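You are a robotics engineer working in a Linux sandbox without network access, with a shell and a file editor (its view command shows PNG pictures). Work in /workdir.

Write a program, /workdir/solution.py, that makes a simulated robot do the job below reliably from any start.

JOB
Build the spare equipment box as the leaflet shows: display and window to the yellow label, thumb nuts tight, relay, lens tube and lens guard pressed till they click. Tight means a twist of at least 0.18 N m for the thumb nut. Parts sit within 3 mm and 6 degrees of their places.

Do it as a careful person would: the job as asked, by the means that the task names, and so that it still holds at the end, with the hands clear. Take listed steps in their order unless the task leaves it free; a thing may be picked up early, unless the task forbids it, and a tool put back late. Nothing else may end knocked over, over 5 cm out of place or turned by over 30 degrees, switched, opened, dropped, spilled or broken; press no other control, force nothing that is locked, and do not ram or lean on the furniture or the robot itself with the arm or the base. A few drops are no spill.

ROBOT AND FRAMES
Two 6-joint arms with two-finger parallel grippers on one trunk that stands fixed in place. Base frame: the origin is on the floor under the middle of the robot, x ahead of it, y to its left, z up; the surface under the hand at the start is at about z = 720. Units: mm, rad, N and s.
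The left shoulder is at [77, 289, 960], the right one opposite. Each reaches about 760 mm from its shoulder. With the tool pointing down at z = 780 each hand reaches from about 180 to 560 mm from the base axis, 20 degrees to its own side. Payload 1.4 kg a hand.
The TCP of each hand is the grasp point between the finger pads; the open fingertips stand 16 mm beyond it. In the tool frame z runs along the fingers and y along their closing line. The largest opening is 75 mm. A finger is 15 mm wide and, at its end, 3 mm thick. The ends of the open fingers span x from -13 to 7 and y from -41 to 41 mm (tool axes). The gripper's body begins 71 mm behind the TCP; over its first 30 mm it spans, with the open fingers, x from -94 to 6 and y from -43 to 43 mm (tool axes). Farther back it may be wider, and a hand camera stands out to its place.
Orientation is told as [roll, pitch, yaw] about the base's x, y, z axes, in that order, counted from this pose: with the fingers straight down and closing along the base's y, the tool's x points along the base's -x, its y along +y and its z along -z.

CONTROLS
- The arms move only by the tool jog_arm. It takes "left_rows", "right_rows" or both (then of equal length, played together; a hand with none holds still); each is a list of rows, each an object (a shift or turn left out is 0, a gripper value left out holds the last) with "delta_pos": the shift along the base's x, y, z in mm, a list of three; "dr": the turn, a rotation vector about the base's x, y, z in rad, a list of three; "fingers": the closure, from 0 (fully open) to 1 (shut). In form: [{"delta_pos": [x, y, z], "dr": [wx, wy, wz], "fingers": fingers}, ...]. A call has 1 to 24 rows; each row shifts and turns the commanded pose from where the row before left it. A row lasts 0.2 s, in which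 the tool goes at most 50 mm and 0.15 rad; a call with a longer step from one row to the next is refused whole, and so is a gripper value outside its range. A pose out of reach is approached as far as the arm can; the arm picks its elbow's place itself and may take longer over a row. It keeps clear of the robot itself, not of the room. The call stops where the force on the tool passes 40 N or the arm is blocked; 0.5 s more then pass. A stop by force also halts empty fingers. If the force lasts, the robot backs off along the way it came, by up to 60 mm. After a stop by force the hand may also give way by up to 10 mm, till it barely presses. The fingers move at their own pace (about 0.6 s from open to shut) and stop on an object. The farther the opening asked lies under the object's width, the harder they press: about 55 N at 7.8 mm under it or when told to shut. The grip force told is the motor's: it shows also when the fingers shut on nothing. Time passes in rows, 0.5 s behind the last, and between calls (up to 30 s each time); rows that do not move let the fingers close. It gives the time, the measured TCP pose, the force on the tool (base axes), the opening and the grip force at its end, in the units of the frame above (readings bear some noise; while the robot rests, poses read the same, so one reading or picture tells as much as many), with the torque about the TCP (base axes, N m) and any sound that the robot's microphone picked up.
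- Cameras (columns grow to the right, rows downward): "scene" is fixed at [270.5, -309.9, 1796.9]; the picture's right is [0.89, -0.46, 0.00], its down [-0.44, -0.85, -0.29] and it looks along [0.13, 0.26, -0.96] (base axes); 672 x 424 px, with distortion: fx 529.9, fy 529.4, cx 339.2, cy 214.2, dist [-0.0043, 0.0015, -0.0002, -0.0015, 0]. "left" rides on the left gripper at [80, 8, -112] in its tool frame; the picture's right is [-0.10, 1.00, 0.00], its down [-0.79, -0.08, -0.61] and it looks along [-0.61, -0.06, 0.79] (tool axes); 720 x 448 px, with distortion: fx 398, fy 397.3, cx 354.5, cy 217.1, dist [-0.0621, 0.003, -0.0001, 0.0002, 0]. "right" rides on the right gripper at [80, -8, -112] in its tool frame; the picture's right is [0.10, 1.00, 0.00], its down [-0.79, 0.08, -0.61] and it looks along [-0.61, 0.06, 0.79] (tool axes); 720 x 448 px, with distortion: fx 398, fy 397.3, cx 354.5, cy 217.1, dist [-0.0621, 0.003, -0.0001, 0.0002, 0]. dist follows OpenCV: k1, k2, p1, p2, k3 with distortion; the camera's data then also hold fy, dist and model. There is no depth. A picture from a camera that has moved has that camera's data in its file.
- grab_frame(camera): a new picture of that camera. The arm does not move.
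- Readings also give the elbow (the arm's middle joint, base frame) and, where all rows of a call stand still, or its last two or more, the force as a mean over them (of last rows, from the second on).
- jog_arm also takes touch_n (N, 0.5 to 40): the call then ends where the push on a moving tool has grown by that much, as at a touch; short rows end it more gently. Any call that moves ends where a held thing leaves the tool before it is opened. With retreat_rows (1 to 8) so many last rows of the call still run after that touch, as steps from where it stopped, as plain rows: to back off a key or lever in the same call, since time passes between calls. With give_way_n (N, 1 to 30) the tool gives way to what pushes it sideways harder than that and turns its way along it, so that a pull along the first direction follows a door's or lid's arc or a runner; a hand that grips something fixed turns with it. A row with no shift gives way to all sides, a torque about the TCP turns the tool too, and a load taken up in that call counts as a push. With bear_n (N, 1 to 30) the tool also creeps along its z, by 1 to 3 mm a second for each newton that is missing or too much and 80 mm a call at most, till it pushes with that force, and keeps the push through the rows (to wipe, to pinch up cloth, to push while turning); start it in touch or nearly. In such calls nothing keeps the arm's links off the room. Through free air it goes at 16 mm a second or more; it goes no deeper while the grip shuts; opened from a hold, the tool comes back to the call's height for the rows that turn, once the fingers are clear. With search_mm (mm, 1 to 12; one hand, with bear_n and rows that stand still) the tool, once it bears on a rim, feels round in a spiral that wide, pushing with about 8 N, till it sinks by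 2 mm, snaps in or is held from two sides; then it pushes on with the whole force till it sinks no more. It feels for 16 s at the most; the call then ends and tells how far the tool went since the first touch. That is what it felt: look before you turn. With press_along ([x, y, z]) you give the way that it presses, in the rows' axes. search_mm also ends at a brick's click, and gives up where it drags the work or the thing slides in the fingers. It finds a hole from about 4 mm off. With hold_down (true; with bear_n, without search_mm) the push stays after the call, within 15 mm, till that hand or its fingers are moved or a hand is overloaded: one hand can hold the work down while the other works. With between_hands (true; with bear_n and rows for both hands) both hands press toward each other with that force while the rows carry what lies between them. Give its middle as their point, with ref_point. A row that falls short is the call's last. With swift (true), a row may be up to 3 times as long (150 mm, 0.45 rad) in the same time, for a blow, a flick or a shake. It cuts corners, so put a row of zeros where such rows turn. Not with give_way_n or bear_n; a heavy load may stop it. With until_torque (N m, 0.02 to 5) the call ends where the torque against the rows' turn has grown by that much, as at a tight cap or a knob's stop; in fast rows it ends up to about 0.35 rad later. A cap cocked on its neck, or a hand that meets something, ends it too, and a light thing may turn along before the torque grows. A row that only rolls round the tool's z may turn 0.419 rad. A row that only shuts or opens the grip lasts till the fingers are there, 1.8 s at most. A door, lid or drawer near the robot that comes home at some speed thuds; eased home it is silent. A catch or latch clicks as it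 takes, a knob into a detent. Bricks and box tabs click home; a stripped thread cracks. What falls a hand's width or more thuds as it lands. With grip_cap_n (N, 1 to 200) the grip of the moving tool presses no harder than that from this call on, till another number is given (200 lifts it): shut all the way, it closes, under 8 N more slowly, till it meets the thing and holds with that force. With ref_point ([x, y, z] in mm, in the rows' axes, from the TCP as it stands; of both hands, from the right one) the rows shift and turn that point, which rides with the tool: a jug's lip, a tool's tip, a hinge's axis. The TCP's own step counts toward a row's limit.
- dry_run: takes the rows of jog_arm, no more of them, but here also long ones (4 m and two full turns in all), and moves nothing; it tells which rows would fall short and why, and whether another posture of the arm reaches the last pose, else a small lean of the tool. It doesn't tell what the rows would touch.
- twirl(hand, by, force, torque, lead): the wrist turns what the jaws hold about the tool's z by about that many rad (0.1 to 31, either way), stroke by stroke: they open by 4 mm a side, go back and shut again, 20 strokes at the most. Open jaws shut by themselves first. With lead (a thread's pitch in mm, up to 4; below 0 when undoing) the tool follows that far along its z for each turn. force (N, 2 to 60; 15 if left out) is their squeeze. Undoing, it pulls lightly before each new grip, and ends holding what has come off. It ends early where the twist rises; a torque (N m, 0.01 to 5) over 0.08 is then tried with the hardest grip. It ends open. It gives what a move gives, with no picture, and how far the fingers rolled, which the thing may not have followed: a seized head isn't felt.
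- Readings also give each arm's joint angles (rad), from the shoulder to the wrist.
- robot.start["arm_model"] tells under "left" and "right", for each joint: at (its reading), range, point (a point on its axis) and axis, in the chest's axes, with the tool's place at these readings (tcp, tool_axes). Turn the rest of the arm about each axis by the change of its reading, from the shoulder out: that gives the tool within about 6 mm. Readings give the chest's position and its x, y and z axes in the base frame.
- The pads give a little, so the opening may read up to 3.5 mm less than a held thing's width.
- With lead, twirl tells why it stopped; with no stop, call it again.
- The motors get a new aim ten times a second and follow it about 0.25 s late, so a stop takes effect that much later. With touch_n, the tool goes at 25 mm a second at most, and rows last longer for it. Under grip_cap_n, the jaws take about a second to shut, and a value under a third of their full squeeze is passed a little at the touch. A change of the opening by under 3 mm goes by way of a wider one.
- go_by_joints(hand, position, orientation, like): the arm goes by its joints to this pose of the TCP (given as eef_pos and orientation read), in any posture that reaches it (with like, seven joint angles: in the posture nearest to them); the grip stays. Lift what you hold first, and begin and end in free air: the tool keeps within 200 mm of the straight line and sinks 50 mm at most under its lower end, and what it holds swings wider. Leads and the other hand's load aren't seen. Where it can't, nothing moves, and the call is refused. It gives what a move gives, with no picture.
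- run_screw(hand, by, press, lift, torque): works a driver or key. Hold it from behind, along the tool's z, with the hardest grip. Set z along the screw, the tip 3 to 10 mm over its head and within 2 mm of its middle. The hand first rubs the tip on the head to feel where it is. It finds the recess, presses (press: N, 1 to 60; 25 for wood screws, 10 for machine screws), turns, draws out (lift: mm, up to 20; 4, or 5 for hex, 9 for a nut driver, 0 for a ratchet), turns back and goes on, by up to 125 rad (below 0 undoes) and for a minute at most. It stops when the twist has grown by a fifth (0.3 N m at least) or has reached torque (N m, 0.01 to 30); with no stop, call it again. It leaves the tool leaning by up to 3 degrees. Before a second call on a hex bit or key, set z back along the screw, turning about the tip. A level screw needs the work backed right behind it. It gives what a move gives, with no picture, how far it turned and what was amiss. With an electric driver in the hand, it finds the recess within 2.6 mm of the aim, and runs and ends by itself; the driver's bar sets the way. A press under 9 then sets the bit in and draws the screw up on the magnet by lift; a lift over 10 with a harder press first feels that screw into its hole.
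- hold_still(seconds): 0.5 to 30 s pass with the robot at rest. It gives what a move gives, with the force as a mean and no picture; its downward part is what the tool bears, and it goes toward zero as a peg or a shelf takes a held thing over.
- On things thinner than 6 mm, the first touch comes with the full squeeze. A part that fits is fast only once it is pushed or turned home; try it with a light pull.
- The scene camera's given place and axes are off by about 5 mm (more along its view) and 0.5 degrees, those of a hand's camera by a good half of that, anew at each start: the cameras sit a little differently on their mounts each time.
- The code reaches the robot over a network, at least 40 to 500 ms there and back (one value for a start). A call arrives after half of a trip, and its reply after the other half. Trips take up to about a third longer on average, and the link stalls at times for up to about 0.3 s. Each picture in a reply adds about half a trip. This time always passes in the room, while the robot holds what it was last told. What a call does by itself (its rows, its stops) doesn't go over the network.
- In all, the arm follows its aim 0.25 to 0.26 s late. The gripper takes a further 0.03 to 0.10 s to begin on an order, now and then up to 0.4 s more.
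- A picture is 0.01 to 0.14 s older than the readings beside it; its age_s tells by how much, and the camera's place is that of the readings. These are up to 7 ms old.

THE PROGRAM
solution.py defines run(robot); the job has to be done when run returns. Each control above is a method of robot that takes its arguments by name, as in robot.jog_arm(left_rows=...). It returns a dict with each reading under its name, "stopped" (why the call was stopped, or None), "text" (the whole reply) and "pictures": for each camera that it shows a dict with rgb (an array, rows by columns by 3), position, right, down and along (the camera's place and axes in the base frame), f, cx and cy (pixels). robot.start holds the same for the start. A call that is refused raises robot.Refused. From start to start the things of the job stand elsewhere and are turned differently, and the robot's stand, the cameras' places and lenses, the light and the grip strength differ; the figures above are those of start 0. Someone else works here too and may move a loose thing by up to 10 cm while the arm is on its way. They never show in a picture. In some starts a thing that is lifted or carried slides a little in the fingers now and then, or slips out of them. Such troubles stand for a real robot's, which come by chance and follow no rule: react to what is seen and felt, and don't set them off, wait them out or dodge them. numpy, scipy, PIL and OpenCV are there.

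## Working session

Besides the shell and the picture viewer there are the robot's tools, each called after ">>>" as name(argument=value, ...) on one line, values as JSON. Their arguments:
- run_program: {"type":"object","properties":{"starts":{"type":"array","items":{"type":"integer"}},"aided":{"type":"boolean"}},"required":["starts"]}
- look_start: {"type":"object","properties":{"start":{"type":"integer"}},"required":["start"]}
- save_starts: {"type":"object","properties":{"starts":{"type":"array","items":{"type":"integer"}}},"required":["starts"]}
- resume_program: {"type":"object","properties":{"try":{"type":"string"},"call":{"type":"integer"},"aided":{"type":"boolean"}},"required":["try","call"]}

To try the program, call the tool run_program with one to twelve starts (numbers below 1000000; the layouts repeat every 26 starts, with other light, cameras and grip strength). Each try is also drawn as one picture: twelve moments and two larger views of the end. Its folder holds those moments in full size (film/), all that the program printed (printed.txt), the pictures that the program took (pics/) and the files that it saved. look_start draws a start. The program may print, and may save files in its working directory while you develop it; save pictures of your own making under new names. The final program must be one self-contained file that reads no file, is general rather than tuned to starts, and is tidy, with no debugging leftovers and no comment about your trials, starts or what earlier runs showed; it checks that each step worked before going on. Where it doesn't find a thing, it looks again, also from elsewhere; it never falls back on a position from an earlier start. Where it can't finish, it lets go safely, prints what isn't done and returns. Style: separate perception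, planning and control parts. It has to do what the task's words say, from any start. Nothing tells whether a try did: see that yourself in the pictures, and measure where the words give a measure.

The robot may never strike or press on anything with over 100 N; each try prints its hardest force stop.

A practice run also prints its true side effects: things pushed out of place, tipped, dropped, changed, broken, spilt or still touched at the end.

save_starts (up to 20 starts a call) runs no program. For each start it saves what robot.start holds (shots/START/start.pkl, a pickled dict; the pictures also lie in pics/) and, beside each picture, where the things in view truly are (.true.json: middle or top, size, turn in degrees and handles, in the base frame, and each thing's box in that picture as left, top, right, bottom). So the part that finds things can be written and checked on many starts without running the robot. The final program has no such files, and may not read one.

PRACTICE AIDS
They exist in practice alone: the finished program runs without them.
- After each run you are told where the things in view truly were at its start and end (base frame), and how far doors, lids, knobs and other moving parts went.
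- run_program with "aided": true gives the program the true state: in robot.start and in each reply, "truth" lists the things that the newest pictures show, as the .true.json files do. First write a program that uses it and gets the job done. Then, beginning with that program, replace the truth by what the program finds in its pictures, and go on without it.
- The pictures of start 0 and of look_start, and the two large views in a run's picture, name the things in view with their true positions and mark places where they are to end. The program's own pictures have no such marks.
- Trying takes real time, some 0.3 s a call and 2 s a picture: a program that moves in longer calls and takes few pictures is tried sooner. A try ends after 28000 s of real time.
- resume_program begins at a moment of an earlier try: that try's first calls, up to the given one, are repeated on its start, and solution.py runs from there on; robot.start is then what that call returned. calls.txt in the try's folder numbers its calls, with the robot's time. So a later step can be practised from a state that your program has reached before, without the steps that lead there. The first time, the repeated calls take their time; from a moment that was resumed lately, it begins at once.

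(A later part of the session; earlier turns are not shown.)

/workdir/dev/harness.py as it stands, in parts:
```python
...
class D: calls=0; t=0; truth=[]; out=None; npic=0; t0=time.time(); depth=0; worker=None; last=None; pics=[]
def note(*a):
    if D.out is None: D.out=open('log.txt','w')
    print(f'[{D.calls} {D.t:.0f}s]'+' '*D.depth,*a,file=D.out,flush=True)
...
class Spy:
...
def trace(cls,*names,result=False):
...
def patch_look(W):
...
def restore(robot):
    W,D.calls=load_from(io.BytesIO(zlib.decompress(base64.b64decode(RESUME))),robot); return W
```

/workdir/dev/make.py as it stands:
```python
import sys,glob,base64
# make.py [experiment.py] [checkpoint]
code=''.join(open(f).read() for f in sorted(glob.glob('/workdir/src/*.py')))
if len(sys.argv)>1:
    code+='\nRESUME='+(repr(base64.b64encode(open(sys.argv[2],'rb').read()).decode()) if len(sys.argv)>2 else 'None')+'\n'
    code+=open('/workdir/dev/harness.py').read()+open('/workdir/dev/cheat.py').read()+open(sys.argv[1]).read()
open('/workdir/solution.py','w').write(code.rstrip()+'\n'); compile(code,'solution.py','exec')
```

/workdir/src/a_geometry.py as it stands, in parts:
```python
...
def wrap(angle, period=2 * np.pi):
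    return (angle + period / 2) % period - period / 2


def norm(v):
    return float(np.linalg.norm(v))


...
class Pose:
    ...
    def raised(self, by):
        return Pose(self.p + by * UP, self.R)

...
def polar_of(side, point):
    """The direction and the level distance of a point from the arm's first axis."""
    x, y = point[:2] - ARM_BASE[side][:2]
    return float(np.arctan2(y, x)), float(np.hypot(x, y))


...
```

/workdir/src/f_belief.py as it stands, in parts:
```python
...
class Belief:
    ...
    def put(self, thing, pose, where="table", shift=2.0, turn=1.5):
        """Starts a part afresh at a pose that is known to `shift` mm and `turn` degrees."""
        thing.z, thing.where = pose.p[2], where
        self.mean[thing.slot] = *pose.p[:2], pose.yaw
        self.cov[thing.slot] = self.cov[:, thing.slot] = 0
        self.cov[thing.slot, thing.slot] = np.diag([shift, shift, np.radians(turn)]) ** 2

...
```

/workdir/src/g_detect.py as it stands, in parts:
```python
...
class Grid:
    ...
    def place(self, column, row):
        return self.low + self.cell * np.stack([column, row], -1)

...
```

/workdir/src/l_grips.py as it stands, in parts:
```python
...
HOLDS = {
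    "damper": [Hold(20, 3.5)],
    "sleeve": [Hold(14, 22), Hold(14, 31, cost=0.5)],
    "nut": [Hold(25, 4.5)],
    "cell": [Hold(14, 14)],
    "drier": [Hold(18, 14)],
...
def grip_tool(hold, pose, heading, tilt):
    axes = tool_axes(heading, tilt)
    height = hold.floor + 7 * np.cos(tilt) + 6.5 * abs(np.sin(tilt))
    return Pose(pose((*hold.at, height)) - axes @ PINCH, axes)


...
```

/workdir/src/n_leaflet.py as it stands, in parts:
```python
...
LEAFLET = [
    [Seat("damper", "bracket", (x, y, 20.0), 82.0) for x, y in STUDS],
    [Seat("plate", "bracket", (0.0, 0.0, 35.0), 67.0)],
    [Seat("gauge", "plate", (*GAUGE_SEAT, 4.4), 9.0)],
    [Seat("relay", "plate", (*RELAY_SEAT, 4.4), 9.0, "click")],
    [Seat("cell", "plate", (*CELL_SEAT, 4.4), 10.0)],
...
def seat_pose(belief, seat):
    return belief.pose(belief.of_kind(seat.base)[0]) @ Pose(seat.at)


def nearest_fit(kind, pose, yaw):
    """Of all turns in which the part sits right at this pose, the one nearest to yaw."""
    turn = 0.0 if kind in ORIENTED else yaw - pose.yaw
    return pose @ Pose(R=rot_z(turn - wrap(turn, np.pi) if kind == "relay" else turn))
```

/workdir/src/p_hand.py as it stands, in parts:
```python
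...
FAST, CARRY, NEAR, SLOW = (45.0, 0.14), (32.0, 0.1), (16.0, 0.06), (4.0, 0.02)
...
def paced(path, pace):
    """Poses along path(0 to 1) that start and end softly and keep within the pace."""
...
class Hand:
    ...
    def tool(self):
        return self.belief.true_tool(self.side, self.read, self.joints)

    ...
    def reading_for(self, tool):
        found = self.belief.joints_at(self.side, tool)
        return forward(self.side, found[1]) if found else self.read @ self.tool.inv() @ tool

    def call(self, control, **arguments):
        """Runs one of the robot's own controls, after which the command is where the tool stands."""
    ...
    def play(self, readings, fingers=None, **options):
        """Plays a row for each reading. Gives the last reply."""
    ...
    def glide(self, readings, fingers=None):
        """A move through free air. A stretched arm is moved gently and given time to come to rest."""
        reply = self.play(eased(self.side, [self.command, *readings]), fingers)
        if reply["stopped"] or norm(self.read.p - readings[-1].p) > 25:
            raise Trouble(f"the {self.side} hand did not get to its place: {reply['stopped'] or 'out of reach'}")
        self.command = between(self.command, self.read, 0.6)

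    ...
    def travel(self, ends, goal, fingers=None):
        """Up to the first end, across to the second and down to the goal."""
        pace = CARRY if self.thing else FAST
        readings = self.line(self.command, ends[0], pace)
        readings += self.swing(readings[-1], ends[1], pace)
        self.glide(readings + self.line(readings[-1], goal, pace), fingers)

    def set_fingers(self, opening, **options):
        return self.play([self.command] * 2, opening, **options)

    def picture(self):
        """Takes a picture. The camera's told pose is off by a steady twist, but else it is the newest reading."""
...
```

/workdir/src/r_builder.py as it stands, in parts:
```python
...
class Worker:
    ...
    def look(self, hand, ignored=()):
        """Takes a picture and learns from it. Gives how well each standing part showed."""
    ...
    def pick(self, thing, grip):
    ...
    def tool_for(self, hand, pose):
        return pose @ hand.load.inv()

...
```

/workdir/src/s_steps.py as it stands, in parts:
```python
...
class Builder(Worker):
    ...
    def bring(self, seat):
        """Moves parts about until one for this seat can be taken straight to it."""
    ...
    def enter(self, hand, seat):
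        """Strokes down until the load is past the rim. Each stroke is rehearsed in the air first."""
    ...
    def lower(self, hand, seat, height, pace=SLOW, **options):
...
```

```bash
cd /workdir && for r in 022 023 024 025; do echo == $r; grep -v " look \|held P\|miss \|-> \[" runs/${r}_start28/log.txt | sed 's/jog_a //; s/  */ /g' | cut -c1-170 | sed -n 4,17p; done; grep -l "left the tool" runs/*/log.txt; for f in runs/0{13,14,15,16,17,18,19,20,21}*/log.txt; do echo $f $(grep -c " pick " $f); done
```

```text
== 022
[333 0s] fit Seat(relay (-31.0, 29.3, 4.4))
[333 0s] bring Seat(relay (-31.0, 29.3, 4.4))
[333 0s] -> M(relay#7 G(right w18 t0 h12 o38 c0.0 at[ 283. -181. 750.] ) -> P([308.5 -39.6 759.4] y131) h131)
[333 0s] pick relay#7 G(right w18 t0 h12 o38 c0.0 at[ 283. -181. 750.] )
[334 687s] ~ r 24 [ -39.2 -210. -36.5] at [283.3, -169.4, 806.8] F [-1.2, 1.0, 1.5] op 38.6 
[336 689s] ~ r 3 [ -0.1 -0.4 -29.6] at [281.0, -170.1, 778.0] F [-1.3, -0.9, 1.3] op 38.6 
[338 692s] ~ r 2 [ -0.5 0.6 -20.2] at [281.2, -169.7, 758.3] F [-1.1, -0.6, 1.1] op 38.6 
[340 694s] ~ r 2 [0. 0. 0.] at [281.1, -169.9, 758.4] F [-0.5, -1.2, 0.9] op 16.6 
[342 696s] ~ r 3 [ 0.8 0.6 24.4] at [282.1, -169.7, 781.4] F [-0.1, -0.4, -2.1] op 16.6 
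[343 702s] ~ r 24 [ 20.1 89.8 113.2] at [300.2, -79.3, 893.8] F [1.7, 2.2, -0.8] op 16.6 
[344 706s] ~ r 13 [ -5.3 60.3 -59.7] at [296.6, -19.8, 835.4] F [2.1, 0.9, -0.1] op 16.6 
[345 706s] enter right Seat(relay (-31.0, 29.3, 4.4))
[345 706s] stroke P([296. -18.8 812.8] y11) 0
[346 710s] ~ r 9 [ 0.3 1.2 -18.8] at [296.9, -18.9, 817.5] F [-2.1, -1.6, 0.2] op 16.6 
== 023
[333 0s] fit Seat(relay (-31.0, 29.3, 4.4))
[333 0s] bring Seat(relay (-31.0, 29.3, 4.4))
[333 0s] -> M(relay#7 G(right w18 t0 h12 o38 c0.0 at[ 283. -181. 750.] ) -> P([308.5 -39.6 759.4] y131) h131)
[333 0s] pick relay#7 G(right w18 t0 h12 o38 c0.0 at[ 283. -181. 750.] )
[334 687s] ~ r 24 [ -39.2 -210. -36.5] at [283.4, -169.4, 806.3] F [-0.6, 0.3, 2.1] M [-0.02, 0.03, 0.04] op 38.3 
[336 689s] ~ r 3 [ -1.8 -1. -31.3] at [278.5, -170.7, 775.3] F [0.4, 0.2, 2.1] M [0.01, 0.01, 0.02] op 38.3 
[338 692s] ~ r 2 [ 0.5 0.8 -20.8] at [280.7, -169.8, 756.0] F [0.7, 0.4, 2.0] M [0.04, 0.01, 0.0] op 38.3 
[340 694s] ~ r 2 [0. 0. 0.] at [280.6, -170.0, 756.1] F [0.2, -0.4, 0.8] M [-0.01, -0.04, -0.01] op 17.0 
[342 696s] ~ r 2 [ 0.1 -0.3 20.8] at [281.0, -170.2, 775.8] F [-1.5, -1.9, -0.9] M [0.03, -0.05, -0.01] op 17.0 
[343 702s] ~ r 24 [ 20.1 89.3 113.1] at [299.5, -81.1, 887.7] F [-0.2, 0.4, 0.4] M [0.06, 0.08, -0.05] op 17.0 
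[344 706s] ~ r 13 [ -4.9 60.5 -59.6] at [296.0, -21.5, 829.6] F [-0.2, -0.9, 2.2] M [-0.02, -0.01, 0.01] op 17.0 
[345 706s] enter right Seat(relay (-31.0, 29.3, 4.4))
[345 706s] stroke P([295.9 -19.1 810.8] y6)
[346 709s] ~ r 9 [ -0.1 2. -18.7] at [295.3, -19.5, 811.9] F [-0.3, 0.6, 1.9] M [-0.06, 0.05, -0.07] op 17.0 
== 024
[333 0s] fit Seat(relay (-31.0, 29.3, 4.4))
[333 0s] bring Seat(relay (-31.0, 29.3, 4.4))
[333 0s] -> M(relay#7 G(right w18 t0 h12 o38 c0.0 at[ 283. -181. 750.] ) -> P([308.5 -39.6 759.4] y131) h131)
[333 0s] pick relay#7 G(right w18 t0 h12 o38 c0.0 at[ 283. -181. 750.] )
[334 687s] ~ r 24 [ -39.2 -210. -36.5] at [283.2, -168.9, 806.6] F [-0.8, 0.3, 2.1] M [0.0, 0.04, 0.03] op 38.3 
[335 687s] Traceback (most recent call last):
 File "solution.py", line 2074, in run
 W.insist(W.fit,seat); W.done+=1; checkpoint(W,f'{W.done}{seat.kind}')
 ~~~~~~~~^^^^^^^^^^^^
 File "solution.py", line 1902, in insist
 return step(*arguments)
 File "solution.py", line 1982, in g
 r=f(self,*a,**k)
 File "solution.py", line 1908, in fit
== 025
[333 0s] fit Seat(relay (-31.0, 29.3, 4.4))
[333 0s] bring Seat(relay (-31.0, 29.3, 4.4))
[333 0s] -> M(relay#7 G(right w18 t0 h12 o38 c0.0 at[ 283. -181. 750.] ) -> P([308.5 -39.6 759.4] y131) h131)
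[333 0s] pick relay#7 G(right w18 t0 h12 o38 c0.0 at[ 283. -181. 750.] )
[334 687s] ~ r 24 [ -39.2 -210. -36.5] at [283.7, -169.5, 806.6] F [-0.9, 0.7, 2.1] M [-0.01, 0.03, 0.0] op 38.3 
[336 689s] ~ r 3 [ -1.1 -0.8 -31.6] at [279.9, -170.7, 775.5] F [0.4, 0.4, 2.1] M [-0.01, 0.0, 0.01] op 38.3 
[338 692s] ~ r 2 [ 0.3 0.8 -20.9] at [280.8, -170.0, 755.8] F [-1.1, -0.4, 1.4] M [0.01, 0.04, 0.01] op 38.3 
[340 694s] ~ r 2 [0. 0. 0.] at [280.6, -170.2, 755.1] F [-0.2, -0.6, 1.2] M [-0.01, -0.01, -0.03] op 17.0 
[342 696s] ~ r 2 [ 0.1 -0.4 20. ] at [281.6, -170.5, 774.2] F [0.0, -0.3, -1.9] M [0.0, -0.05, 0.01] op 17.0 
[343 699s] ~ r 24 [ 20.4 89.8 113.9] at [281.2, -167.8, 884.5] F [1.5, 1.8, -0.7] M [0.01, 0.03, 0.01] op 0.0 stopped in row 9 (right hand): the held thing left the tool;
[343 699s] TROUBLE the right hand did not get to its place: stopped in row 9 (right hand): the held thing left the tool; the commanded pose is now the measured one
[343 699s] Traceback (most recent call last):
 File "solution.py", line 2080, in run
 W.insist(W.fit,seat); W.done+=1; checkpoint(W,f'{W.done}{seat.kind}')
runs/025_start28/log.txt
runs/026_start28/log.txt
runs/013_start28/log.txt 5
runs/013_start34/log.txt 3
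runs/014*/log.txt
runs/015_start28/log.txt 5
runs/015_start34/log.txt 3
runs/015_start51/log.txt 3
runs/016_start34/log.txt 0
runs/017_start34/log.txt 0
runs/018_start28/log.txt 0
runs/018_start34/log.txt 0
runs/018_start51/log.txt 0
runs/019_start28/log.txt 6
runs/019_start34/log.txt 4
runs/020_start28/log.txt 0
runs/021_start28/log.txt 7grep: runs/014*/log.txt: No such file or directory
```

```bash
cd /workdir && ls runs/023_start28/ck; tail -3 runs/023_start28/calls.txt | cut -c1-150
```

```text
0355_7relay.z
407 833.0 s grab_frame
408 836.9 s jog_arm
409 837.2 s grab_frame
```

>>> resume_program(try="021_start28", call=333, aided=true)

```text
start 28: the program ran to its end; ended at 1688 s after 299 calls; force stops 0; side effects: eb nut3 is still touched; picture: runs/027_start28/film.png
truly, at the start (base frame, mm): stud bracket middle [597.0, -18.0, 771.0], turned -145.0 degrees; damper middle [323.0, 281.0, 727.0], turned 72.0 degrees; spacer sleeve middle [446.0, 238.0, 743.0], turned -166.0 degrees; damper middle [332.0, 14.0, 727.0], turned 136.0 degrees; spacer sleeve middle [483.0, 117.0, 743.0], turned -41.0 degrees; damper middle [372.0, 285.0, 727.0], turned 72.0 degrees; spacer sleeve middle [452.0, 4.0, 743.0], turned -157.0 degrees; damper middle [326.0, -100.0, 727.0], turned 75.0 degrees; spacer sleeve middle [646.0, 136.0, 743.0], turned 175.0 degrees; carrier plate middle [596.0, 250.0, 727.0], turned -94.0 degrees; spare gauge middle [596.0, -362.0, 741.0], turned -98.0 degrees; backup cell middle [537.0, 113.0, 737.0], turned 34.0 degrees; drier cartridge middle [404.0, 46.0, 737.0], turned 73.0 degrees; hood middle [572.0, -215.0, 755.0], turned -174.0 degrees; thumb nut middle [410.0, -9.0, 727.0], turned 175.0 degrees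; thumb nut middle [435.0, -159.0, 727.0], turned -21.0 degrees
truly, at the end (base frame, mm): stud bracket middle [311.0, 2.0, 771.0], turned 131.0 degrees; spacer sleeve middle [320.0, -68.0, 783.0], turned -137.0 degrees; damper middle [242.0, 19.0, 747.0], turned 162.0 degrees; spacer sleeve middle [243.0, 19.0, 783.0], turned -1.0 degrees; spacer sleeve middle [379.0, -14.0, 783.0], turned 155.0 degrees; damper middle [303.0, 72.0, 747.0], turned 124.0 degrees; spacer sleeve middle [303.0, 72.0, 783.0], turned 157.0 degrees; carrier plate middle [310.0, 2.0, 762.0], turned 131.0 degrees; spare gauge middle [329.0, 20.0, 781.0], turned 131.0 degrees; backup cell middle [286.0, -15.0, 777.0], turned 31.0 degrees; drier cartridge middle [266.0, 9.0, 777.0], turned 55.0 degrees; hood middle [310.0, 3.0, 794.0], turned 132.0 degrees; thumb nut middle [319.0, -68.0, 821.0], turned 143.0 degrees; thumb nut middle [379.0, -15.0, 822.0], turned 9.0 degrees; lens tube middle [329.0, 20.0, 808.0], turned -50.0 degrees; relay middle [308.0, -40.0, 775.0], turned -49.0 degrees
failed
```

```bash
cd /workdir && python - <<'E'
import re
L=open('runs/027_start28/log.txt').read().split('\n')
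out=[];mode=None
for i,l in enumerate(L):
    s=re.sub(r' +',' ',l)
    if ' fit Seat' in s or 'CHECK' in s or 'TROUBLE' in s or 'heard' in s or 'twirl' in s or 'stopped' in s or 'Trouble' in s or ' put_down' in s: out.append(s[:330])
    elif '-> [' in s: out.append('      '+s.split('->')[1]+('   <<' if ' 11' in L[i-5][-4:] else ''))
prev='';res=[]
for o in out:
    if o.startswith('      ') and res and res[-1].startswith('      '): res[-1]+=' '+o.strip()
    else: res.append(o)
print('\n'.join(res))
E
```

```text
[333 0s] fit Seat(relay (-31.0, 29.3, 4.4))
       [-0.7 0.9 13.1 0.4] [ 0.7 -0.1 2.5 0. ]   <<
[350 715s] ~ jog_a r 3 [ 0. 0.1 -5.6] at [297.8, -20.1, 797.5] F [-1.2, 0.3, 13.7] M [-0.09, 0.25, 0.0] op 16.9 heard: snap
       [ 0.9 -0.2 -0.5 0.1] [ 0.4 0.7 -0.3 0.1]
[355 722s] CHECKPOINT 7relay real 89s cpu 5s pics 9
[355 722s] fit Seat(cell (3.0, 29.3, 4.4))
       [ 0.4 -1.6 14.2 0. ] [-0.1 -0.2 2.1 0. ]   << [ 0.8 -0.3 14.1 0. ] [-0.7 -0.6 1.7 0. ]   << [ 0.9 0.5 12.8 0. ] [-0.6 -0.1 1.5 0. ]   << [-1. 0.2 12.9 0. ] [1.7 0.6 9.4 0. ]   << [ 0.1 2.2 12.4 0. ] [ 0.1 -0.4 2. 0. ]   << [ 0.1 -0.3 -0.5 0. ]
[394 803s] CHECKPOINT 8cell real 231s cpu 13s pics 26
[394 803s] fit Seat(drier (33.0, 29.3, 4.4))
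       [-0.9 0.5 13.5 0. ] [ 1.4 -2. 3.4 0. ]   << [-0.2 1. 13.4 0. ] [ 0.2 -0.3 2.3 0. ]   << [ 1. -1.3 -0.5 0. ]
[418 846s] CHECKPOINT 9drier real 311s cpu 19s pics 37
[418 846s] fit Seat(tube (0.0, 0.0, 35.4))
       [ 0.1 -0. 12.8 0. ]
[432 872s] ~ jog_a l 12 [ -0.2 -0.3 -13. ] at [327.9, 30.4, 822.5] F [0.1, 0.5, 0.3] M [0.0, 0.03, -0.02] op 15.0 heard: snap
       [0.3 0.1 1.5 0. ]   << [0.4 0.4 0.8 0. ] [ 0.1 -0.3 -0.3 0. ]
[439 882s] CHECKPOINT 10tube real 382s cpu 23s pics 46
[439 882s] fit Seat(sleeve (-58.0, 40.0, 39.5))
       [-0. -0.5 65.5 0. ] [ 0.3 -0.7 55.9 0. ]   << [ 0.2 -0.5 0.3 0. ]
[460 919s] CHECKPOINT 11sleeve real 441s cpu 28s pics 55
[460 919s] fit Seat(sleeve (58.0, 40.0, 39.5))
       [ 0.8 0.7 67.9 0. ] [ 0.1 -0.2 54.9 0. ]   << [0.3 0.2 0.4 0. ]
[481 958s] CHECKPOINT 12sleeve real 504s cpu 33s pics 64
[481 958s] fit Seat(sleeve (-58.0, -40.0, 39.5))
       [-1.9 1.2 65.9 0. ] [ 0.3 0.6 55.1 0. ]   << [0.7 0.1 0.8 0. ]
[503 1002s] CHECKPOINT 13sleeve real 562s cpu 37s pics 73
[503 1002s] fit Seat(sleeve (58.0, -40.0, 39.5))
[515 1027s] put_down M(sleeve#14 G(left w14 t41 h-16 o34 c2.2 at[641. 138. 759.] ) -> P([434. 64. 720.] y158) h-32)
       [-0.1 -2.6 67.1 0. ] [-0.4 -0.2 55.1 0. ]   << [ 0.2 -0.2 0.1 0. ]
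[543 1073s] CHECKPOINT 14sleeve real 661s cpu 44s pics 88
[543 1073s] fit Seat(hood (0.0, 0.0, 38.9))
       [-0.9 1.1 22.3 0.4] [ 1.7 0.1 13. -0.3]   << [ 1.6 2.6 7.2 -0.7]
[566 1118s] CHECKPOINT 15hood real 741s cpu 48s pics 97
[566 1118s] fit Seat(nut (-58.0, 40.0, 88.5))
       [ 0.6 0.5 17.5 0. ] [0.1 0.1 7.6 0. ]   <<
[582 1206s] ~ twirl r 0 {'by': np.int64(31), 'force': np.int64(20), 'torque': np.float64(0.24), 'lead': np.float64(0.8)} at [318.7, -55.5, 843.3] F [0.1, -0.5, -1.3] M [-0.02, 0.08, 0.03] op 75.3 fingers rolled: 1.798 | strokes: 5
       [ 4.4 -1.1 3.8 0. ]
[583 1272s] ~ twirl r 0 {'by': np.int64(31), 'force': np.int64(20), 'torque': np.float64(0.24), 'lead': np.float64(0.8)} at [317.4, -55.8, 845.1] F [-1.4, -0.4, -1.3] M [0.01, 0.01, 0.04] op 75.3 fingers rolled: 2.094 | strokes: 3
       [ 2.9 -1.1 5.6 0. ]
[584 1341s] ~ twirl r 0 {'by': np.int64(31), 'force': np.int64(20), 'torque': np.float64(0.24), 'lead': np.float64(0.8)} at [319.9, -58.7, 843.1] F [1.0, 0.8, 0.4] M [0.0, -0.02, 0.0] op 75.3 fingers rolled: 0.052 | strokes: 3
       [ 5. -3.5 3.7 0. ]
[585 1414s] ~ twirl r 0 {'by': np.int64(31), 'force': np.int64(20), 'torque': np.float64(0.24), 'lead': np.float64(0.8)} at [320.2, -53.1, 840.7] F [-0.6, -0.5, -0.2] M [-0.01, 0.02, 0.02] op 75.2 fingers rolled: 2.827 | strokes: 3
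       [5.2 2.4 3.9 0. ]
[586 1477s] ~ twirl r 0 {'by': np.int64(31), 'force': np.int64(20), 'torque': np.float64(0.24), 'lead': np.float64(0.8)} at [319.8, -54.6, 846.4] F [-1.4, -0.4, 0.1] M [0.02, 0.0, -0.04] op 75.3 fingers rolled: 0.628 | strokes: 2
       [4.9 0.4 7. 0. ] [3.1 1.1 8. 0. ]
[590 1481s] CHECKPOINT 16nut real 1196s cpu 52s pics 106
[590 1481s] fit Seat(nut (58.0, 40.0, 88.5))
       [-0.6 1.1 18.3 0. ] [-0.3 -1.4 13.2 0. ]   << [-0.7 -0.5 17.9 0. ] [0.1 0.6 6.5 0. ]   <<
[610 1555s] ~ twirl r 0 {'by': np.int64(31), 'force': np.int64(20), 'torque': np.float64(0.24), 'lead': np.float64(0.8)} at [234.3, 36.4, 845.1] F [-3.0, -2.4, 0.5] M [0.09, -0.14, 0.02] op 25.0 the arm has no room for the strokes fingers rolled: 1.798 | strokes: 5 | stopped: the arm has no room for the strokes
       [ 1. -1.1 4. 0. ] [ 1. -0.8 2.7 -0. ]
[614 1559s] CHECKPOINT 17nut real 1365s cpu 57s pics 117
[614 1559s] fit Seat(nut (-58.0, -40.0, 88.5))
       [-0. 0.6 17.9 0. ] [0.4 0.4 6. 0. ]   <<
[631 1654s] ~ twirl r 0 {'by': np.int64(31), 'force': np.int64(20), 'torque': np.float64(0.24), 'lead': np.float64(0.8)} at [379.8, -1.1, 840.8] F [-0.7, -0.5, -0.2] M [0.02, 0.04, 0.04] op 75.0 fingers rolled: 1.798 | strokes: 5
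       [4.9 0.7 0.6 0. ]
[632 1688s] ~ twirl r 0 {'by': np.int64(31), 'force': np.int64(20), 'torque': np.float64(0.24), 'lead': np.float64(0.8)} at [377.2, -18.8, 834.0] F [-1.6, -2.5, -0.1] M [0.1, -0.03, -0.01] op 0.2 the grip shut on nothing fingers rolled: 0.017 | strokes: 1 | stopped: the grip shut on nothing
[632 1688s] TROUBLE the nut is not where it was
[632 1688s] TROUBLE there is no clear way for the arm
[632 1688s] TROUBLE there is no clear way for the arm
 reply = hand.call("twirl", hand=hand.side, by=31, force=20, torque=0.24, lead=0.8)
 raise Trouble("there is no clear way for the arm")
<run_path>.Trouble: there is no clear way for the arm
```

```bash
cd /workdir && awk '/fit Seat\(hood/,/16nut/' runs/027_start28/log.txt | grep -v "miss \| stroke P" | sed 's/jog_a //; s/  */ /g; s/np.int64//g; s/np.float64//g' | cut -c1-260 | sed -n '1,200p' | tail -52; cat runs/027_start28/printed.txt | tail; sed -n 583,590p runs/027_start28/calls.txt
```

```text
[561 1113s] lower right Seat(hood (0.0, 0.0, 38.9)) -4
[562 1115s] ~ r 6 [ -0. 0.1 -10. ] at [286.1, 5.2, 835.9] F [1.5, 1.9, 17.6] M [-0.43, 0.2, 0.04] op 43.5 
[562 1115s] -> 3.75
[563 1115s] look tube#10:0.75/50 damper#2:0.80/6[0.4 0.3] damper#1:0.66/4[0.9 0.1] bracket#0:0.56/69[ 1. -0.] | low: tool [294.3 -12.7 831.7]
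[563 1115s] held P([312.6 4.5 766.1] y130) true [312.0, 3.0] [760.0, 840.0] yaw 131.0 tilt 5 [([310.0, 2.0], 131.0)]
[563 1115s] -> [ 1.6 2.6 7.2 -0.7]
[564 1117s] ~ r 2 [0. 0. 0.] at [285.4, 4.6, 828.1] F [0.7, 0.5, 1.5] M [-0.07, 0.03, 0.0] op 54.4 
[565 1118s] ~ r 3 [-1.1 -1.6 28.4] at [284.1, 2.7, 853.2] F [0.6, 0.4, -0.6] M [0.02, -0.01, -0.05] op 54.4 
[566 1118s] look tube#10:0.81/51[0.7 0.9] hood#15:0.44/201[1.7 1.4] damper#1:0.01/1[ 76.9 -87.9] damper#2:0.02/2[0.4 0.3] | low: bracket#0:0.29/73 tool [291.5 -15.6 847.5]
[566 1118s] CHECKPOINT 15hood real 741s cpu 48s pics 97
[566 1118s] fit Seat(nut (-58.0, 40.0, 88.5))
[566 1118s] bring Seat(nut (-58.0, 40.0, 88.5))
[566 1118s] -> M(nut#16 G(right w25 t0 h13 o45 c0.0 at[ 398. -223. 740.] ) -> P([318.9 -68. 808.5] y131) h42)
[566 1118s] pick nut#16 G(right w25 t0 h13 o45 c0.0 at[ 398. -223. 740.] )
[567 1123s] ~ r 13 [ 115.7 -220.4 -66.7] at [403.0, -216.9, 789.1] F [0.8, -0.3, 0.7] M [0.0, 0.03, -0.01] op 45.4 
[568 1123s] look nut#16:0.56/75[ 0.8 -0.4] nut#17:0.78/23[0.4 0.2] nut#18:0.59/72[0.4 0.2] nut#19:0.69/6[ 126.1 -189.5] | low: tool [ 403. -223. 785.7]
[569 1126s] ~ r 3 [ -3.7 0. -31.2] at [398.4, -216.4, 760.0] F [-0.6, -1.3, 1.4] M [0.0, 0.01, 0.02] op 45.4 
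[570 1126s] look nut#16:0.57/78[ 0.8 -0.4] nut#18:0.59/76[0.4 0.2] bracket#0:0.81/23[0.8 0.1] | low: tool [ 398.6 -223.5 756.7]
[571 1128s] ~ r 2 [ -0.2 0.1 -15.3] at [396.8, -216.4, 744.2] F [-1.0, -1.5, 2.0] M [-0.03, 0.02, 0.02] op 45.4 
[572 1128s] look nut#16:0.59/83[ 0.8 -0.4] nut#18:0.60/77[0.4 0.2] bracket#0:0.83/6[0.8 0.1] | low: tool [ 397.2 -223.4 741. ]
[573 1130s] ~ r 2 [0. 0. 0.] at [396.6, -216.5, 743.6] F [0.2, -0.5, 0.2] M [-0.02, 0.01, 0.01] op 23.4 
[574 1130s] look nut#16:0.64/50[ 0.5 -0.6] nut#17:0.60/15[0.4 0.2] nut#18:0.61/77[0.4 0.2] bracket#0:0.69/6[0.8 0.1] | low: tool [ 396.8 -223.5 740.6]
[575 1132s] ~ r 2 [-0.4 -0.2 19.9] at [396.8, -217.3, 760.5] F [-0.5, 0.5, -1.1] M [0.01, -0.06, -0.05] op 23.4 
[576 1136s] ~ r 13 [-84.9 164.3 106.9] at [311.1, -53.7, 867.9] F [1.8, 2.0, -0.2] M [0.0, 0.01, 0.0] op 23.4 
[577 1136s] look tube#10:0.22/2 damper#1:0.03/3[ 76.6 -87.8] hood#15:0.46/201[1.3 1.3] bracket#0:0.52/131[0.7 0.1] | low: tool [317.6 -69.9 863.1]
[577 1136s] held P([318.1 -69.5 842.5] y-168) true [317.0, -70.0] [842.0, 857.0] yaw -159.0 tilt 0 [([310.0, 2.0], 131.0)]
[577 1136s] enter right Seat(nut (-58.0, 40.0, 88.5))
[578 1139s] ~ r 9 [ 0.2 1.4 -17.9] at [313.0, -52.0, 851.1] F [-0.1, 0.6, -0.3] M [-0.01, 0.03, -0.04] op 23.4 
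[579 1139s] look damper#1:0.01/4[ 76.6 -87.7] hood#15:0.41/190[1.2 1.2] bracket#0:0.55/116[0.8 0.1] nut#18:0.58/66[0.4 0.2] | low: tool [318.7 -67.7 846.5]
[579 1139s] held P([319.2 -67.4 826. ] y-167) true [318.0, -68.0] [826.0, 841.0] yaw -158.0 tilt 0 [([310.0, 2.0], 131.0)]
[579 1139s] -> [ 0.6 0.5 17.5 0. ]
[580 1144s] ~ r 12 [ -0.2 -0.5 -11.6] at [312.9, -52.4, 841.0] F [-0.7, -0.1, 0.5] M [-0.07, -0.01, 0.0] op 23.4 
[581 1144s] look damper#1:0.01/5[ 76.6 -87.7] hood#15:0.41/172[1.1 1.1] bracket#0:0.60/113[0.8 0.2] nut#18:0.57/67[0.4 0.3] | low: tool [318.3 -68.1 836.6]
[581 1144s] held P([318.7 -67.7 816.1] y-167) true [318.0, -68.0] [816.0, 831.0] yaw -158.0 tilt 0 [([310.0, 2.0], 131.0)]
[581 1144s] -> [0.1 0.1 7.6 0. ]
[582 1206s] ~ twirl r 0 {'by': (31), 'force': (20), 'torque': (0.24), 'lead': (0.8)} at [318.7, -55.5, 843.3] F [0.1, -0.5, -1.3] M [-0.02, 0.08, 0.03] op 75.3 fingers rolled: 1.798 | strokes: 5
[582 1206s] -> [ 4.4 -1.1 3.8 0. ]
[583 1272s] ~ twirl r 0 {'by': (31), 'force': (20), 'torque': (0.24), 'lead': (0.8)} at [317.4, -55.8, 845.1] F [-1.4, -0.4, -1.3] M [0.01, 0.01, 0.04] op 75.3 fingers rolled: 2.094 | strokes: 3
[583 1272s] -> [ 2.9 -1.1 5.6 0. ]
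[584 1341s] ~ twirl r 0 {'by': (31), 'force': (20), 'torque': (0.24), 'lead': (0.8)} at [319.9, -58.7, 843.1] F [1.0, 0.8, 0.4] M [0.0, -0.02, 0.0] op 75.3 fingers rolled: 0.052 | strokes: 3
[584 1341s] -> [ 5. -3.5 3.7 0. ]
[585 1414s] ~ twirl r 0 {'by': (31), 'force': (20), 'torque': (0.24), 'lead': (0.8)} at [320.2, -53.1, 840.7] F [-0.6, -0.5, -0.2] M [-0.01, 0.02, 0.02] op 75.2 fingers rolled: 2.827 | strokes: 3
[585 1414s] -> [5.2 2.4 3.9 0. ]
[586 1477s] ~ twirl r 0 {'by': (31), 'force': (20), 'torque': (0.24), 'lead': (0.8)} at [319.8, -54.6, 846.4] F [-1.4, -0.4, 0.1] M [0.02, 0.0, -0.04] op 75.3 fingers rolled: 0.628 | strokes: 2
[586 1477s] -> [4.9 0.4 7. 0. ]
[587 1477s] look hood#15:0.44/106[1. 1.2] bracket#0:0.53/21[0.7 0.4] nut#18:0.72/47[0.4 0.2] | low: tool [323.9 -67. 836.9]
[587 1477s] held P([322.5 -66.6 816.5] y67) true [319.0, -68.0] [814.0, 829.0] yaw 143.0 tilt 0 [([311.0, 2.0], 131.0)]
[587 1477s] -> [3.1 1.1 8. 0. ]
[588 1480s] ~ r 2 [0. 0. 0.] at [319.6, -54.3, 846.4] F [0.4, 0.6, 0.0] M [-0.01, -0.02, 0.01] op 35.0 
[589 1481s] ~ r 3 [-0.1 0.2 25.4] at [319.9, -54.5, 871.4] F [0.0, 0.5, -0.6] M [-0.02, -0.01, 0.02] op 35.0 
[590 1481s] look nut#16:0.35/76[-0. 1.] hood#15:0.45/96[1.3 1. ] bracket#0:0.62/21[1. 0.1] nut#18:0.61/32[0.4 0.2] | low: tool [324.3 -67.2 862. ]
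[590 1481s] CHECKPOINT 16nut real 1196s cpu 52s pics 106
failed
583 1271.5 s twirl
584 1340.9 s twirl
585 1414.0 s twirl
586 1477.0 s twirl
587 1477.4 s grab_frame
588 1479.5 s jog_arm
589 1481.0 s jog_arm
590 1481.4 s grab_frame
```

View /workdir/runs/027_start28/film.png

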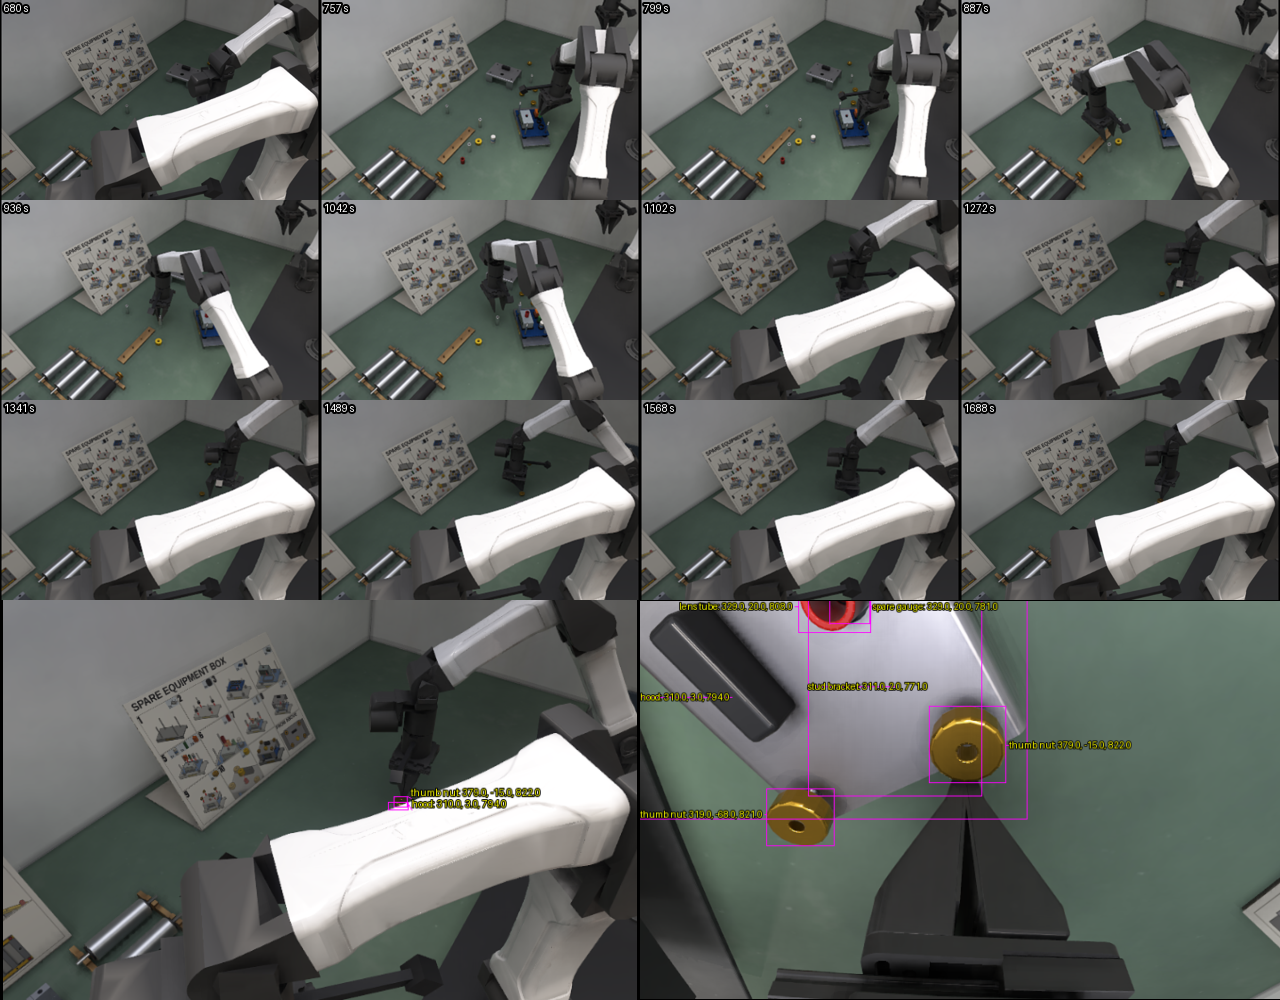

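```bash
cd /workdir && awk '/fit Seat\(hood/,/15hood/' runs/027_start28/log.txt | grep "held P\|M(\|~" | sed 's/jog_a //; s/  */ /g' | cut -c1-170; for k in 7relay 8cell 9drier 10tube 11sleeve; do grep -B8 "CHECKPOINT $k" runs/027_start28/log.txt | grep "held P\|bear" | tail -2| sed 's/jog_a //; s/  */ /g' | cut -c1-190; done; ls runs/027_start28 runs/027_start28/ck
```

```text
[543 1073s] -> M(hood#15 G(right w44 t0 h-264 o64 c1.2 at[ 574. -235. 789.] ) -> P([310.2 2. 758.9] y131) h41)
[544 1079s] ~ l 20 [-72.5 397.4 115.6] at [230.0, 480.9, 986.3] F [3.1, 1.8, -0.3] M [0.01, -0.06, 0.01] op 23.9 
[545 1085s] ~ r 24 [318.9 246. -48. ] at [526.8, -269.6, 935.3] F [-6.7, -0.9, -1.9] M [-0.01, -0.02, -0.02] op 63.9 
[546 1087s] ~ r 6 [ 48.7 38.9 -89.1] at [575.7, -230.1, 846.9] F [-7.7, -1.8, 0.3] M [0.03, -0.02, -0.02] op 63.9 
[548 1090s] ~ r 3 [ 3.1 -0.5 -30.1] at [578.6, -231.1, 817.0] F [0.6, 0.8, 0.5] M [-0.03, 0.02, -0.02] op 63.9 
[550 1092s] ~ r 2 [ 0.1 -0.7 -19.8] at [579.2, -230.7, 795.5] F [-8.9, -2.0, -0.2] M [0.0, -0.05, 0.0] op 63.9 
[552 1094s] ~ r 2 [0. 0. 0.] at [579.6, -230.7, 796.3] F [0.0, 0.7, 0.7] M [0.01, 0.19, 0.0] op 43.1 
[554 1096s] ~ r 2 [ 0.3 0.1 20.6] at [577.7, -231.7, 813.2] F [-1.5, -0.1, -2.2] M [-0.03, -0.06, 0.02] op 43.1 
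[555 1102s] ~ r 24 [-291. 236.6 57. ] at [288.6, 6.7, 874.2] F [0.6, -0.1, -0.9] M [-0.04, 0.07, 0.01] op 43.1 
[556 1102s] held P([313.5 2.1 799.8] y131) true [313.0, 2.0] [799.0, 870.0] yaw 131.0 tilt 0 [([310.0, 2.0], 131.0)]
[557 1106s] ~ r 9 [ -2.6 0.5 -20.3] at [285.2, 7.3, 855.5] F [-0.4, -0.1, -1.0] M [0.0, 0.05, -0.02] op 43.1 
[558 1106s] held P([309.4 3.2 781.2] y131) true [309.0, 3.0] [780.0, 852.0] yaw 131.0 tilt 0 [([310.0, 2.0], 131.0)]
[559 1110s] ~ r 12 [ 1.3 -1.2 -12.6] at [286.9, 4.5, 845.1] F [1.7, 2.7, 8.2] M [0.14, -0.19, 0.0] op 43.5 
[560 1110s] held P([312. 2.2 771.9] y131) true [311.0, 1.0] [770.0, 845.0] yaw 131.0 tilt 2 [([310.0, 2.0], 131.0)]
[561 1113s] ~ r 2 [-0. 0.1 -3.7] {'touch_n': np.int64(15)} at [286.3, 4.3, 843.2] F [0.5, 0.3, 9.0] M [0.2, -0.24, 0.03] op 43.5 
[562 1115s] ~ r 6 [ -0. 0.1 -10. ] at [286.1, 5.2, 835.9] F [1.5, 1.9, 17.6] M [-0.43, 0.2, 0.04] op 43.5 
[563 1115s] held P([312.6 4.5 766.1] y130) true [312.0, 3.0] [760.0, 840.0] yaw 131.0 tilt 5 [([310.0, 2.0], 131.0)]
[564 1117s] ~ r 2 [0. 0. 0.] at [285.4, 4.6, 828.1] F [0.7, 0.5, 1.5] M [-0.07, 0.03, 0.0] op 54.4 
[565 1118s] ~ r 3 [-1.1 -1.6 28.4] at [284.1, 2.7, 853.2] F [0.6, 0.4, -0.6] M [0.02, -0.01, -0.05] op 54.4 
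[351 718s] ~ r 10 [0. 0. 0.] {'bear_n': np.int64(25)} at [297.5, -21.0, 795.8] F [-4.4, 0.2, 26.1] M [-0.06, 0.42, 0.03] op 16.9 
[352 718s] held P([308.8 -39.1 759.1] y131) true [308.0, -40.0] [759.0, 791.0] yaw -49.0 tilt 1 [([310.0, 2.0], 131.0)]
[391 799s] held P([286. -13.9 758.9] y31) true [286.0, -15.0] [760.0, 793.0] yaw 31.0 tilt 0 [([310.0, 2.0], 131.0)]
[415 842s] held P([266.8 7.3 758.9] y55) true [266.0, 8.0] [760.0, 794.0] yaw 55.0 tilt 1 [([310.0, 2.0], 131.0)]
[435 878s] ~ l 10 [0. 0. 0.] {'bear_n': np.int64(25)} at [325.9, 32.2, 818.5] F [1.4, -1.4, 25.7] M [-0.33, -0.53, -0.06] op 15.0 
[436 878s] held P([327.7 19.9 794.5] y-44) true [329.0, 19.0] [796.0, 820.0] yaw -50.0 tilt 0 [([310.0, 2.0], 131.0)]
[457 915s] held P([318.4 -68.4 759.8] y-137) true [318.0, -68.0] [760.0, 806.0] yaw -137.0 tilt 0 [([310.0, 2.0], 131.0)]
runs/027_start28:
calls.txt
ck
film
film.png
log.txt
looks.pkl
ov
pics
printed.txt
solution.py

runs/027_start28/ck:
0355_7relay.z
0394_8cell.z
0418_9drier.z
0439_10tube.z
0460_11sleeve.z
0481_12sleeve.z
0503_13sleeve.z
0543_14sleeve.z
0566_15hood.z
0590_16nut.z
0614_17nut.z
```

```bash
cd /workdir && cat > dev/e3.py <<'E'
trace(Worker,'pick','put_down','park','seek'); trace(Builder,'enter'); trace(Builder,'bring','miss','lower',result=True); patch_look(Worker)
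def nut_truth(W,hand,tag):
    hand.picture(); p=hand.tool.p
    t=min([t for t in D.truth if t['name']=='thumb nut'],key=lambda t:norm(np.array(t['centre'][:2])-p[:2]))
    note('NUT',tag,t['centre'],t['foot_top_z'],t['yaw'],t['tilt'],{k:v for k,v in t.items() if k not in('name','centre','foot_top_z','yaw','tilt')} if tag=='in' else '','tool',p,'j6',round(hand.joints[5],2))
def start_nut(W,seat):
    move=W.bring(seat); hand=W.pick(move.thing,move.pick)
    pose = nearest_fit(seat.kind, move.pose, (move.place.tool @ hand.load).yaw)
    W.travel(hand, W.tool_for(hand, pose.raised(seat.entry + 22))); W.look(hand); W.enter(hand,seat)
    W.lower(hand,seat,-2); nut_truth(W,hand,'in'); return hand
def run(robot):
    robot=Spy(robot)
    try:
        W=restore(robot); B=W.belief; seats=LEAFLET[9]
        hand=start_nut(W,seats[0]); th=hand.thing; hand.thing=None; pose=seat_pose(B,seats[0]); B.put(th,pose,'built')
        o=hand.call('twirl',hand=hand.side,by=6.0,force=20,torque=0.24,lead=0.8); note(repr([l for l in o['text'].split('\n') if not l.startswith(('truth','left','chest'))]),{k:v for k,v in o.items() if k not in('truth','text') and not k.startswith(('left','right','chest'))}); nut_truth(W,hand,'twirl6')
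        bearing=polar_of(hand.side,pose.p)[0]; hold=HOLDS['nut'][0]
        def at(turn,z): return grip_tool(hold,pose.raised(z),bearing+turn,0)
        hand.move(hand.tool.raised(25),fingers=35); z=5.0
        hand.move(at(0,z+25)); hand.glide(paced(lambda s:hand.reading_for(at(1.6*s,z+25)),FAST)); hand.move(at(1.6,z))
        for k in range(10):
            hand.set_fingers(0,grip_cap_n=200); t0=D.t
            hand.play([hand.reading_for(at(a,z-1.5)) for a in np.linspace(1.6,-1.6,24)],until_torque=0.25); nut_truth(W,hand,f'own{k}')
            if D.last['stopped']: note('STOP',D.last['text'][-300:])
            a=wrap(np.arctan2(-hand.tool.R[1,0],-hand.tool.R[0,0])-bearing); z=max(z-0.4,0)
            hand.set_fingers(34)
            hand.play([hand.reading_for(at(a,z)) for a in np.linspace(a,1.6,24)])
        hand.move(hand.tool.raised(30)); nut_truth(W,hand,'end')
    except Exception: note(traceback.format_exc()); print('failed')
E
python dev/make.py dev/e3.py runs/027_start28/ck/0566_15hood.z
```

```text
(no output)
```

>>> resume_program(try="027_start28", call=566, aided=true)

```text
start 28: the program ran to its end; ended at 1354 s after 77 calls; force stops 0; side effects: none; picture: runs/028_start28/film.png
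truly, at the start (base frame, mm): stud bracket middle [597.0, -18.0, 771.0], turned -145.0 degrees; damper middle [323.0, 281.0, 727.0], turned 72.0 degrees; spacer sleeve middle [446.0, 238.0, 743.0], turned -166.0 degrees; damper middle [332.0, 14.0, 727.0], turned 136.0 degrees; spacer sleeve middle [483.0, 117.0, 743.0], turned -41.0 degrees; damper middle [372.0, 285.0, 727.0], turned 72.0 degrees; spacer sleeve middle [452.0, 4.0, 743.0], turned -157.0 degrees; damper middle [326.0, -100.0, 727.0], turned 75.0 degrees; spacer sleeve middle [646.0, 136.0, 743.0], turned 175.0 degrees; carrier plate middle [596.0, 250.0, 727.0], turned -94.0 degrees; spare gauge middle [596.0, -362.0, 741.0], turned -98.0 degrees; backup cell middle [537.0, 113.0, 737.0], turned 34.0 degrees; drier cartridge middle [404.0, 46.0, 737.0], turned 73.0 degrees; hood middle [572.0, -215.0, 755.0], turned -174.0 degrees; thumb nut middle [410.0, -9.0, 727.0], turned 175.0 degrees; thumb nut middle [435.0, -159.0, 727.0], turned -21.0 degrees
truly, at the end (base frame, mm): stud bracket middle [310.0, 2.0, 771.0], turned 131.0 degrees; damper middle [318.0, -69.0, 747.0], turned 47.0 degrees; spacer sleeve middle [319.0, -68.0, 783.0], turned -136.0 degrees; damper middle [378.0, -16.0, 747.0], turned -2.0 degrees; spacer sleeve middle [379.0, -15.0, 783.0], turned 155.0 degrees; carrier plate middle [309.0, 2.0, 762.0], turned 131.0 degrees; spare gauge middle [329.0, 19.0, 781.0], turned 130.0 degrees; hood middle [311.0, 2.0, 794.0], turned 131.0 degrees; thumb nut middle [318.0, -68.0, 817.0], turned 77.0 degrees; thumb nut middle [435.0, -159.0, 727.0], turned -21.0 degrees; lens tube middle [329.0, 19.0, 808.0], turned -50.0 degrees; lens guard middle [440.0, 188.0, 727.0], turned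 86.0 degrees; drive roller middle [461.0, 469.0, 740.0], turned 180.0 degrees; brick sensor middle [429.0, 630.0, 741.0], turned -90.0 degrees; lock pin middle [430.0, 700.0, 743.0], turned -90.0 degrees; steel roller middle [528.0, 475.0, 740.0], turned 180.0 degrees
```

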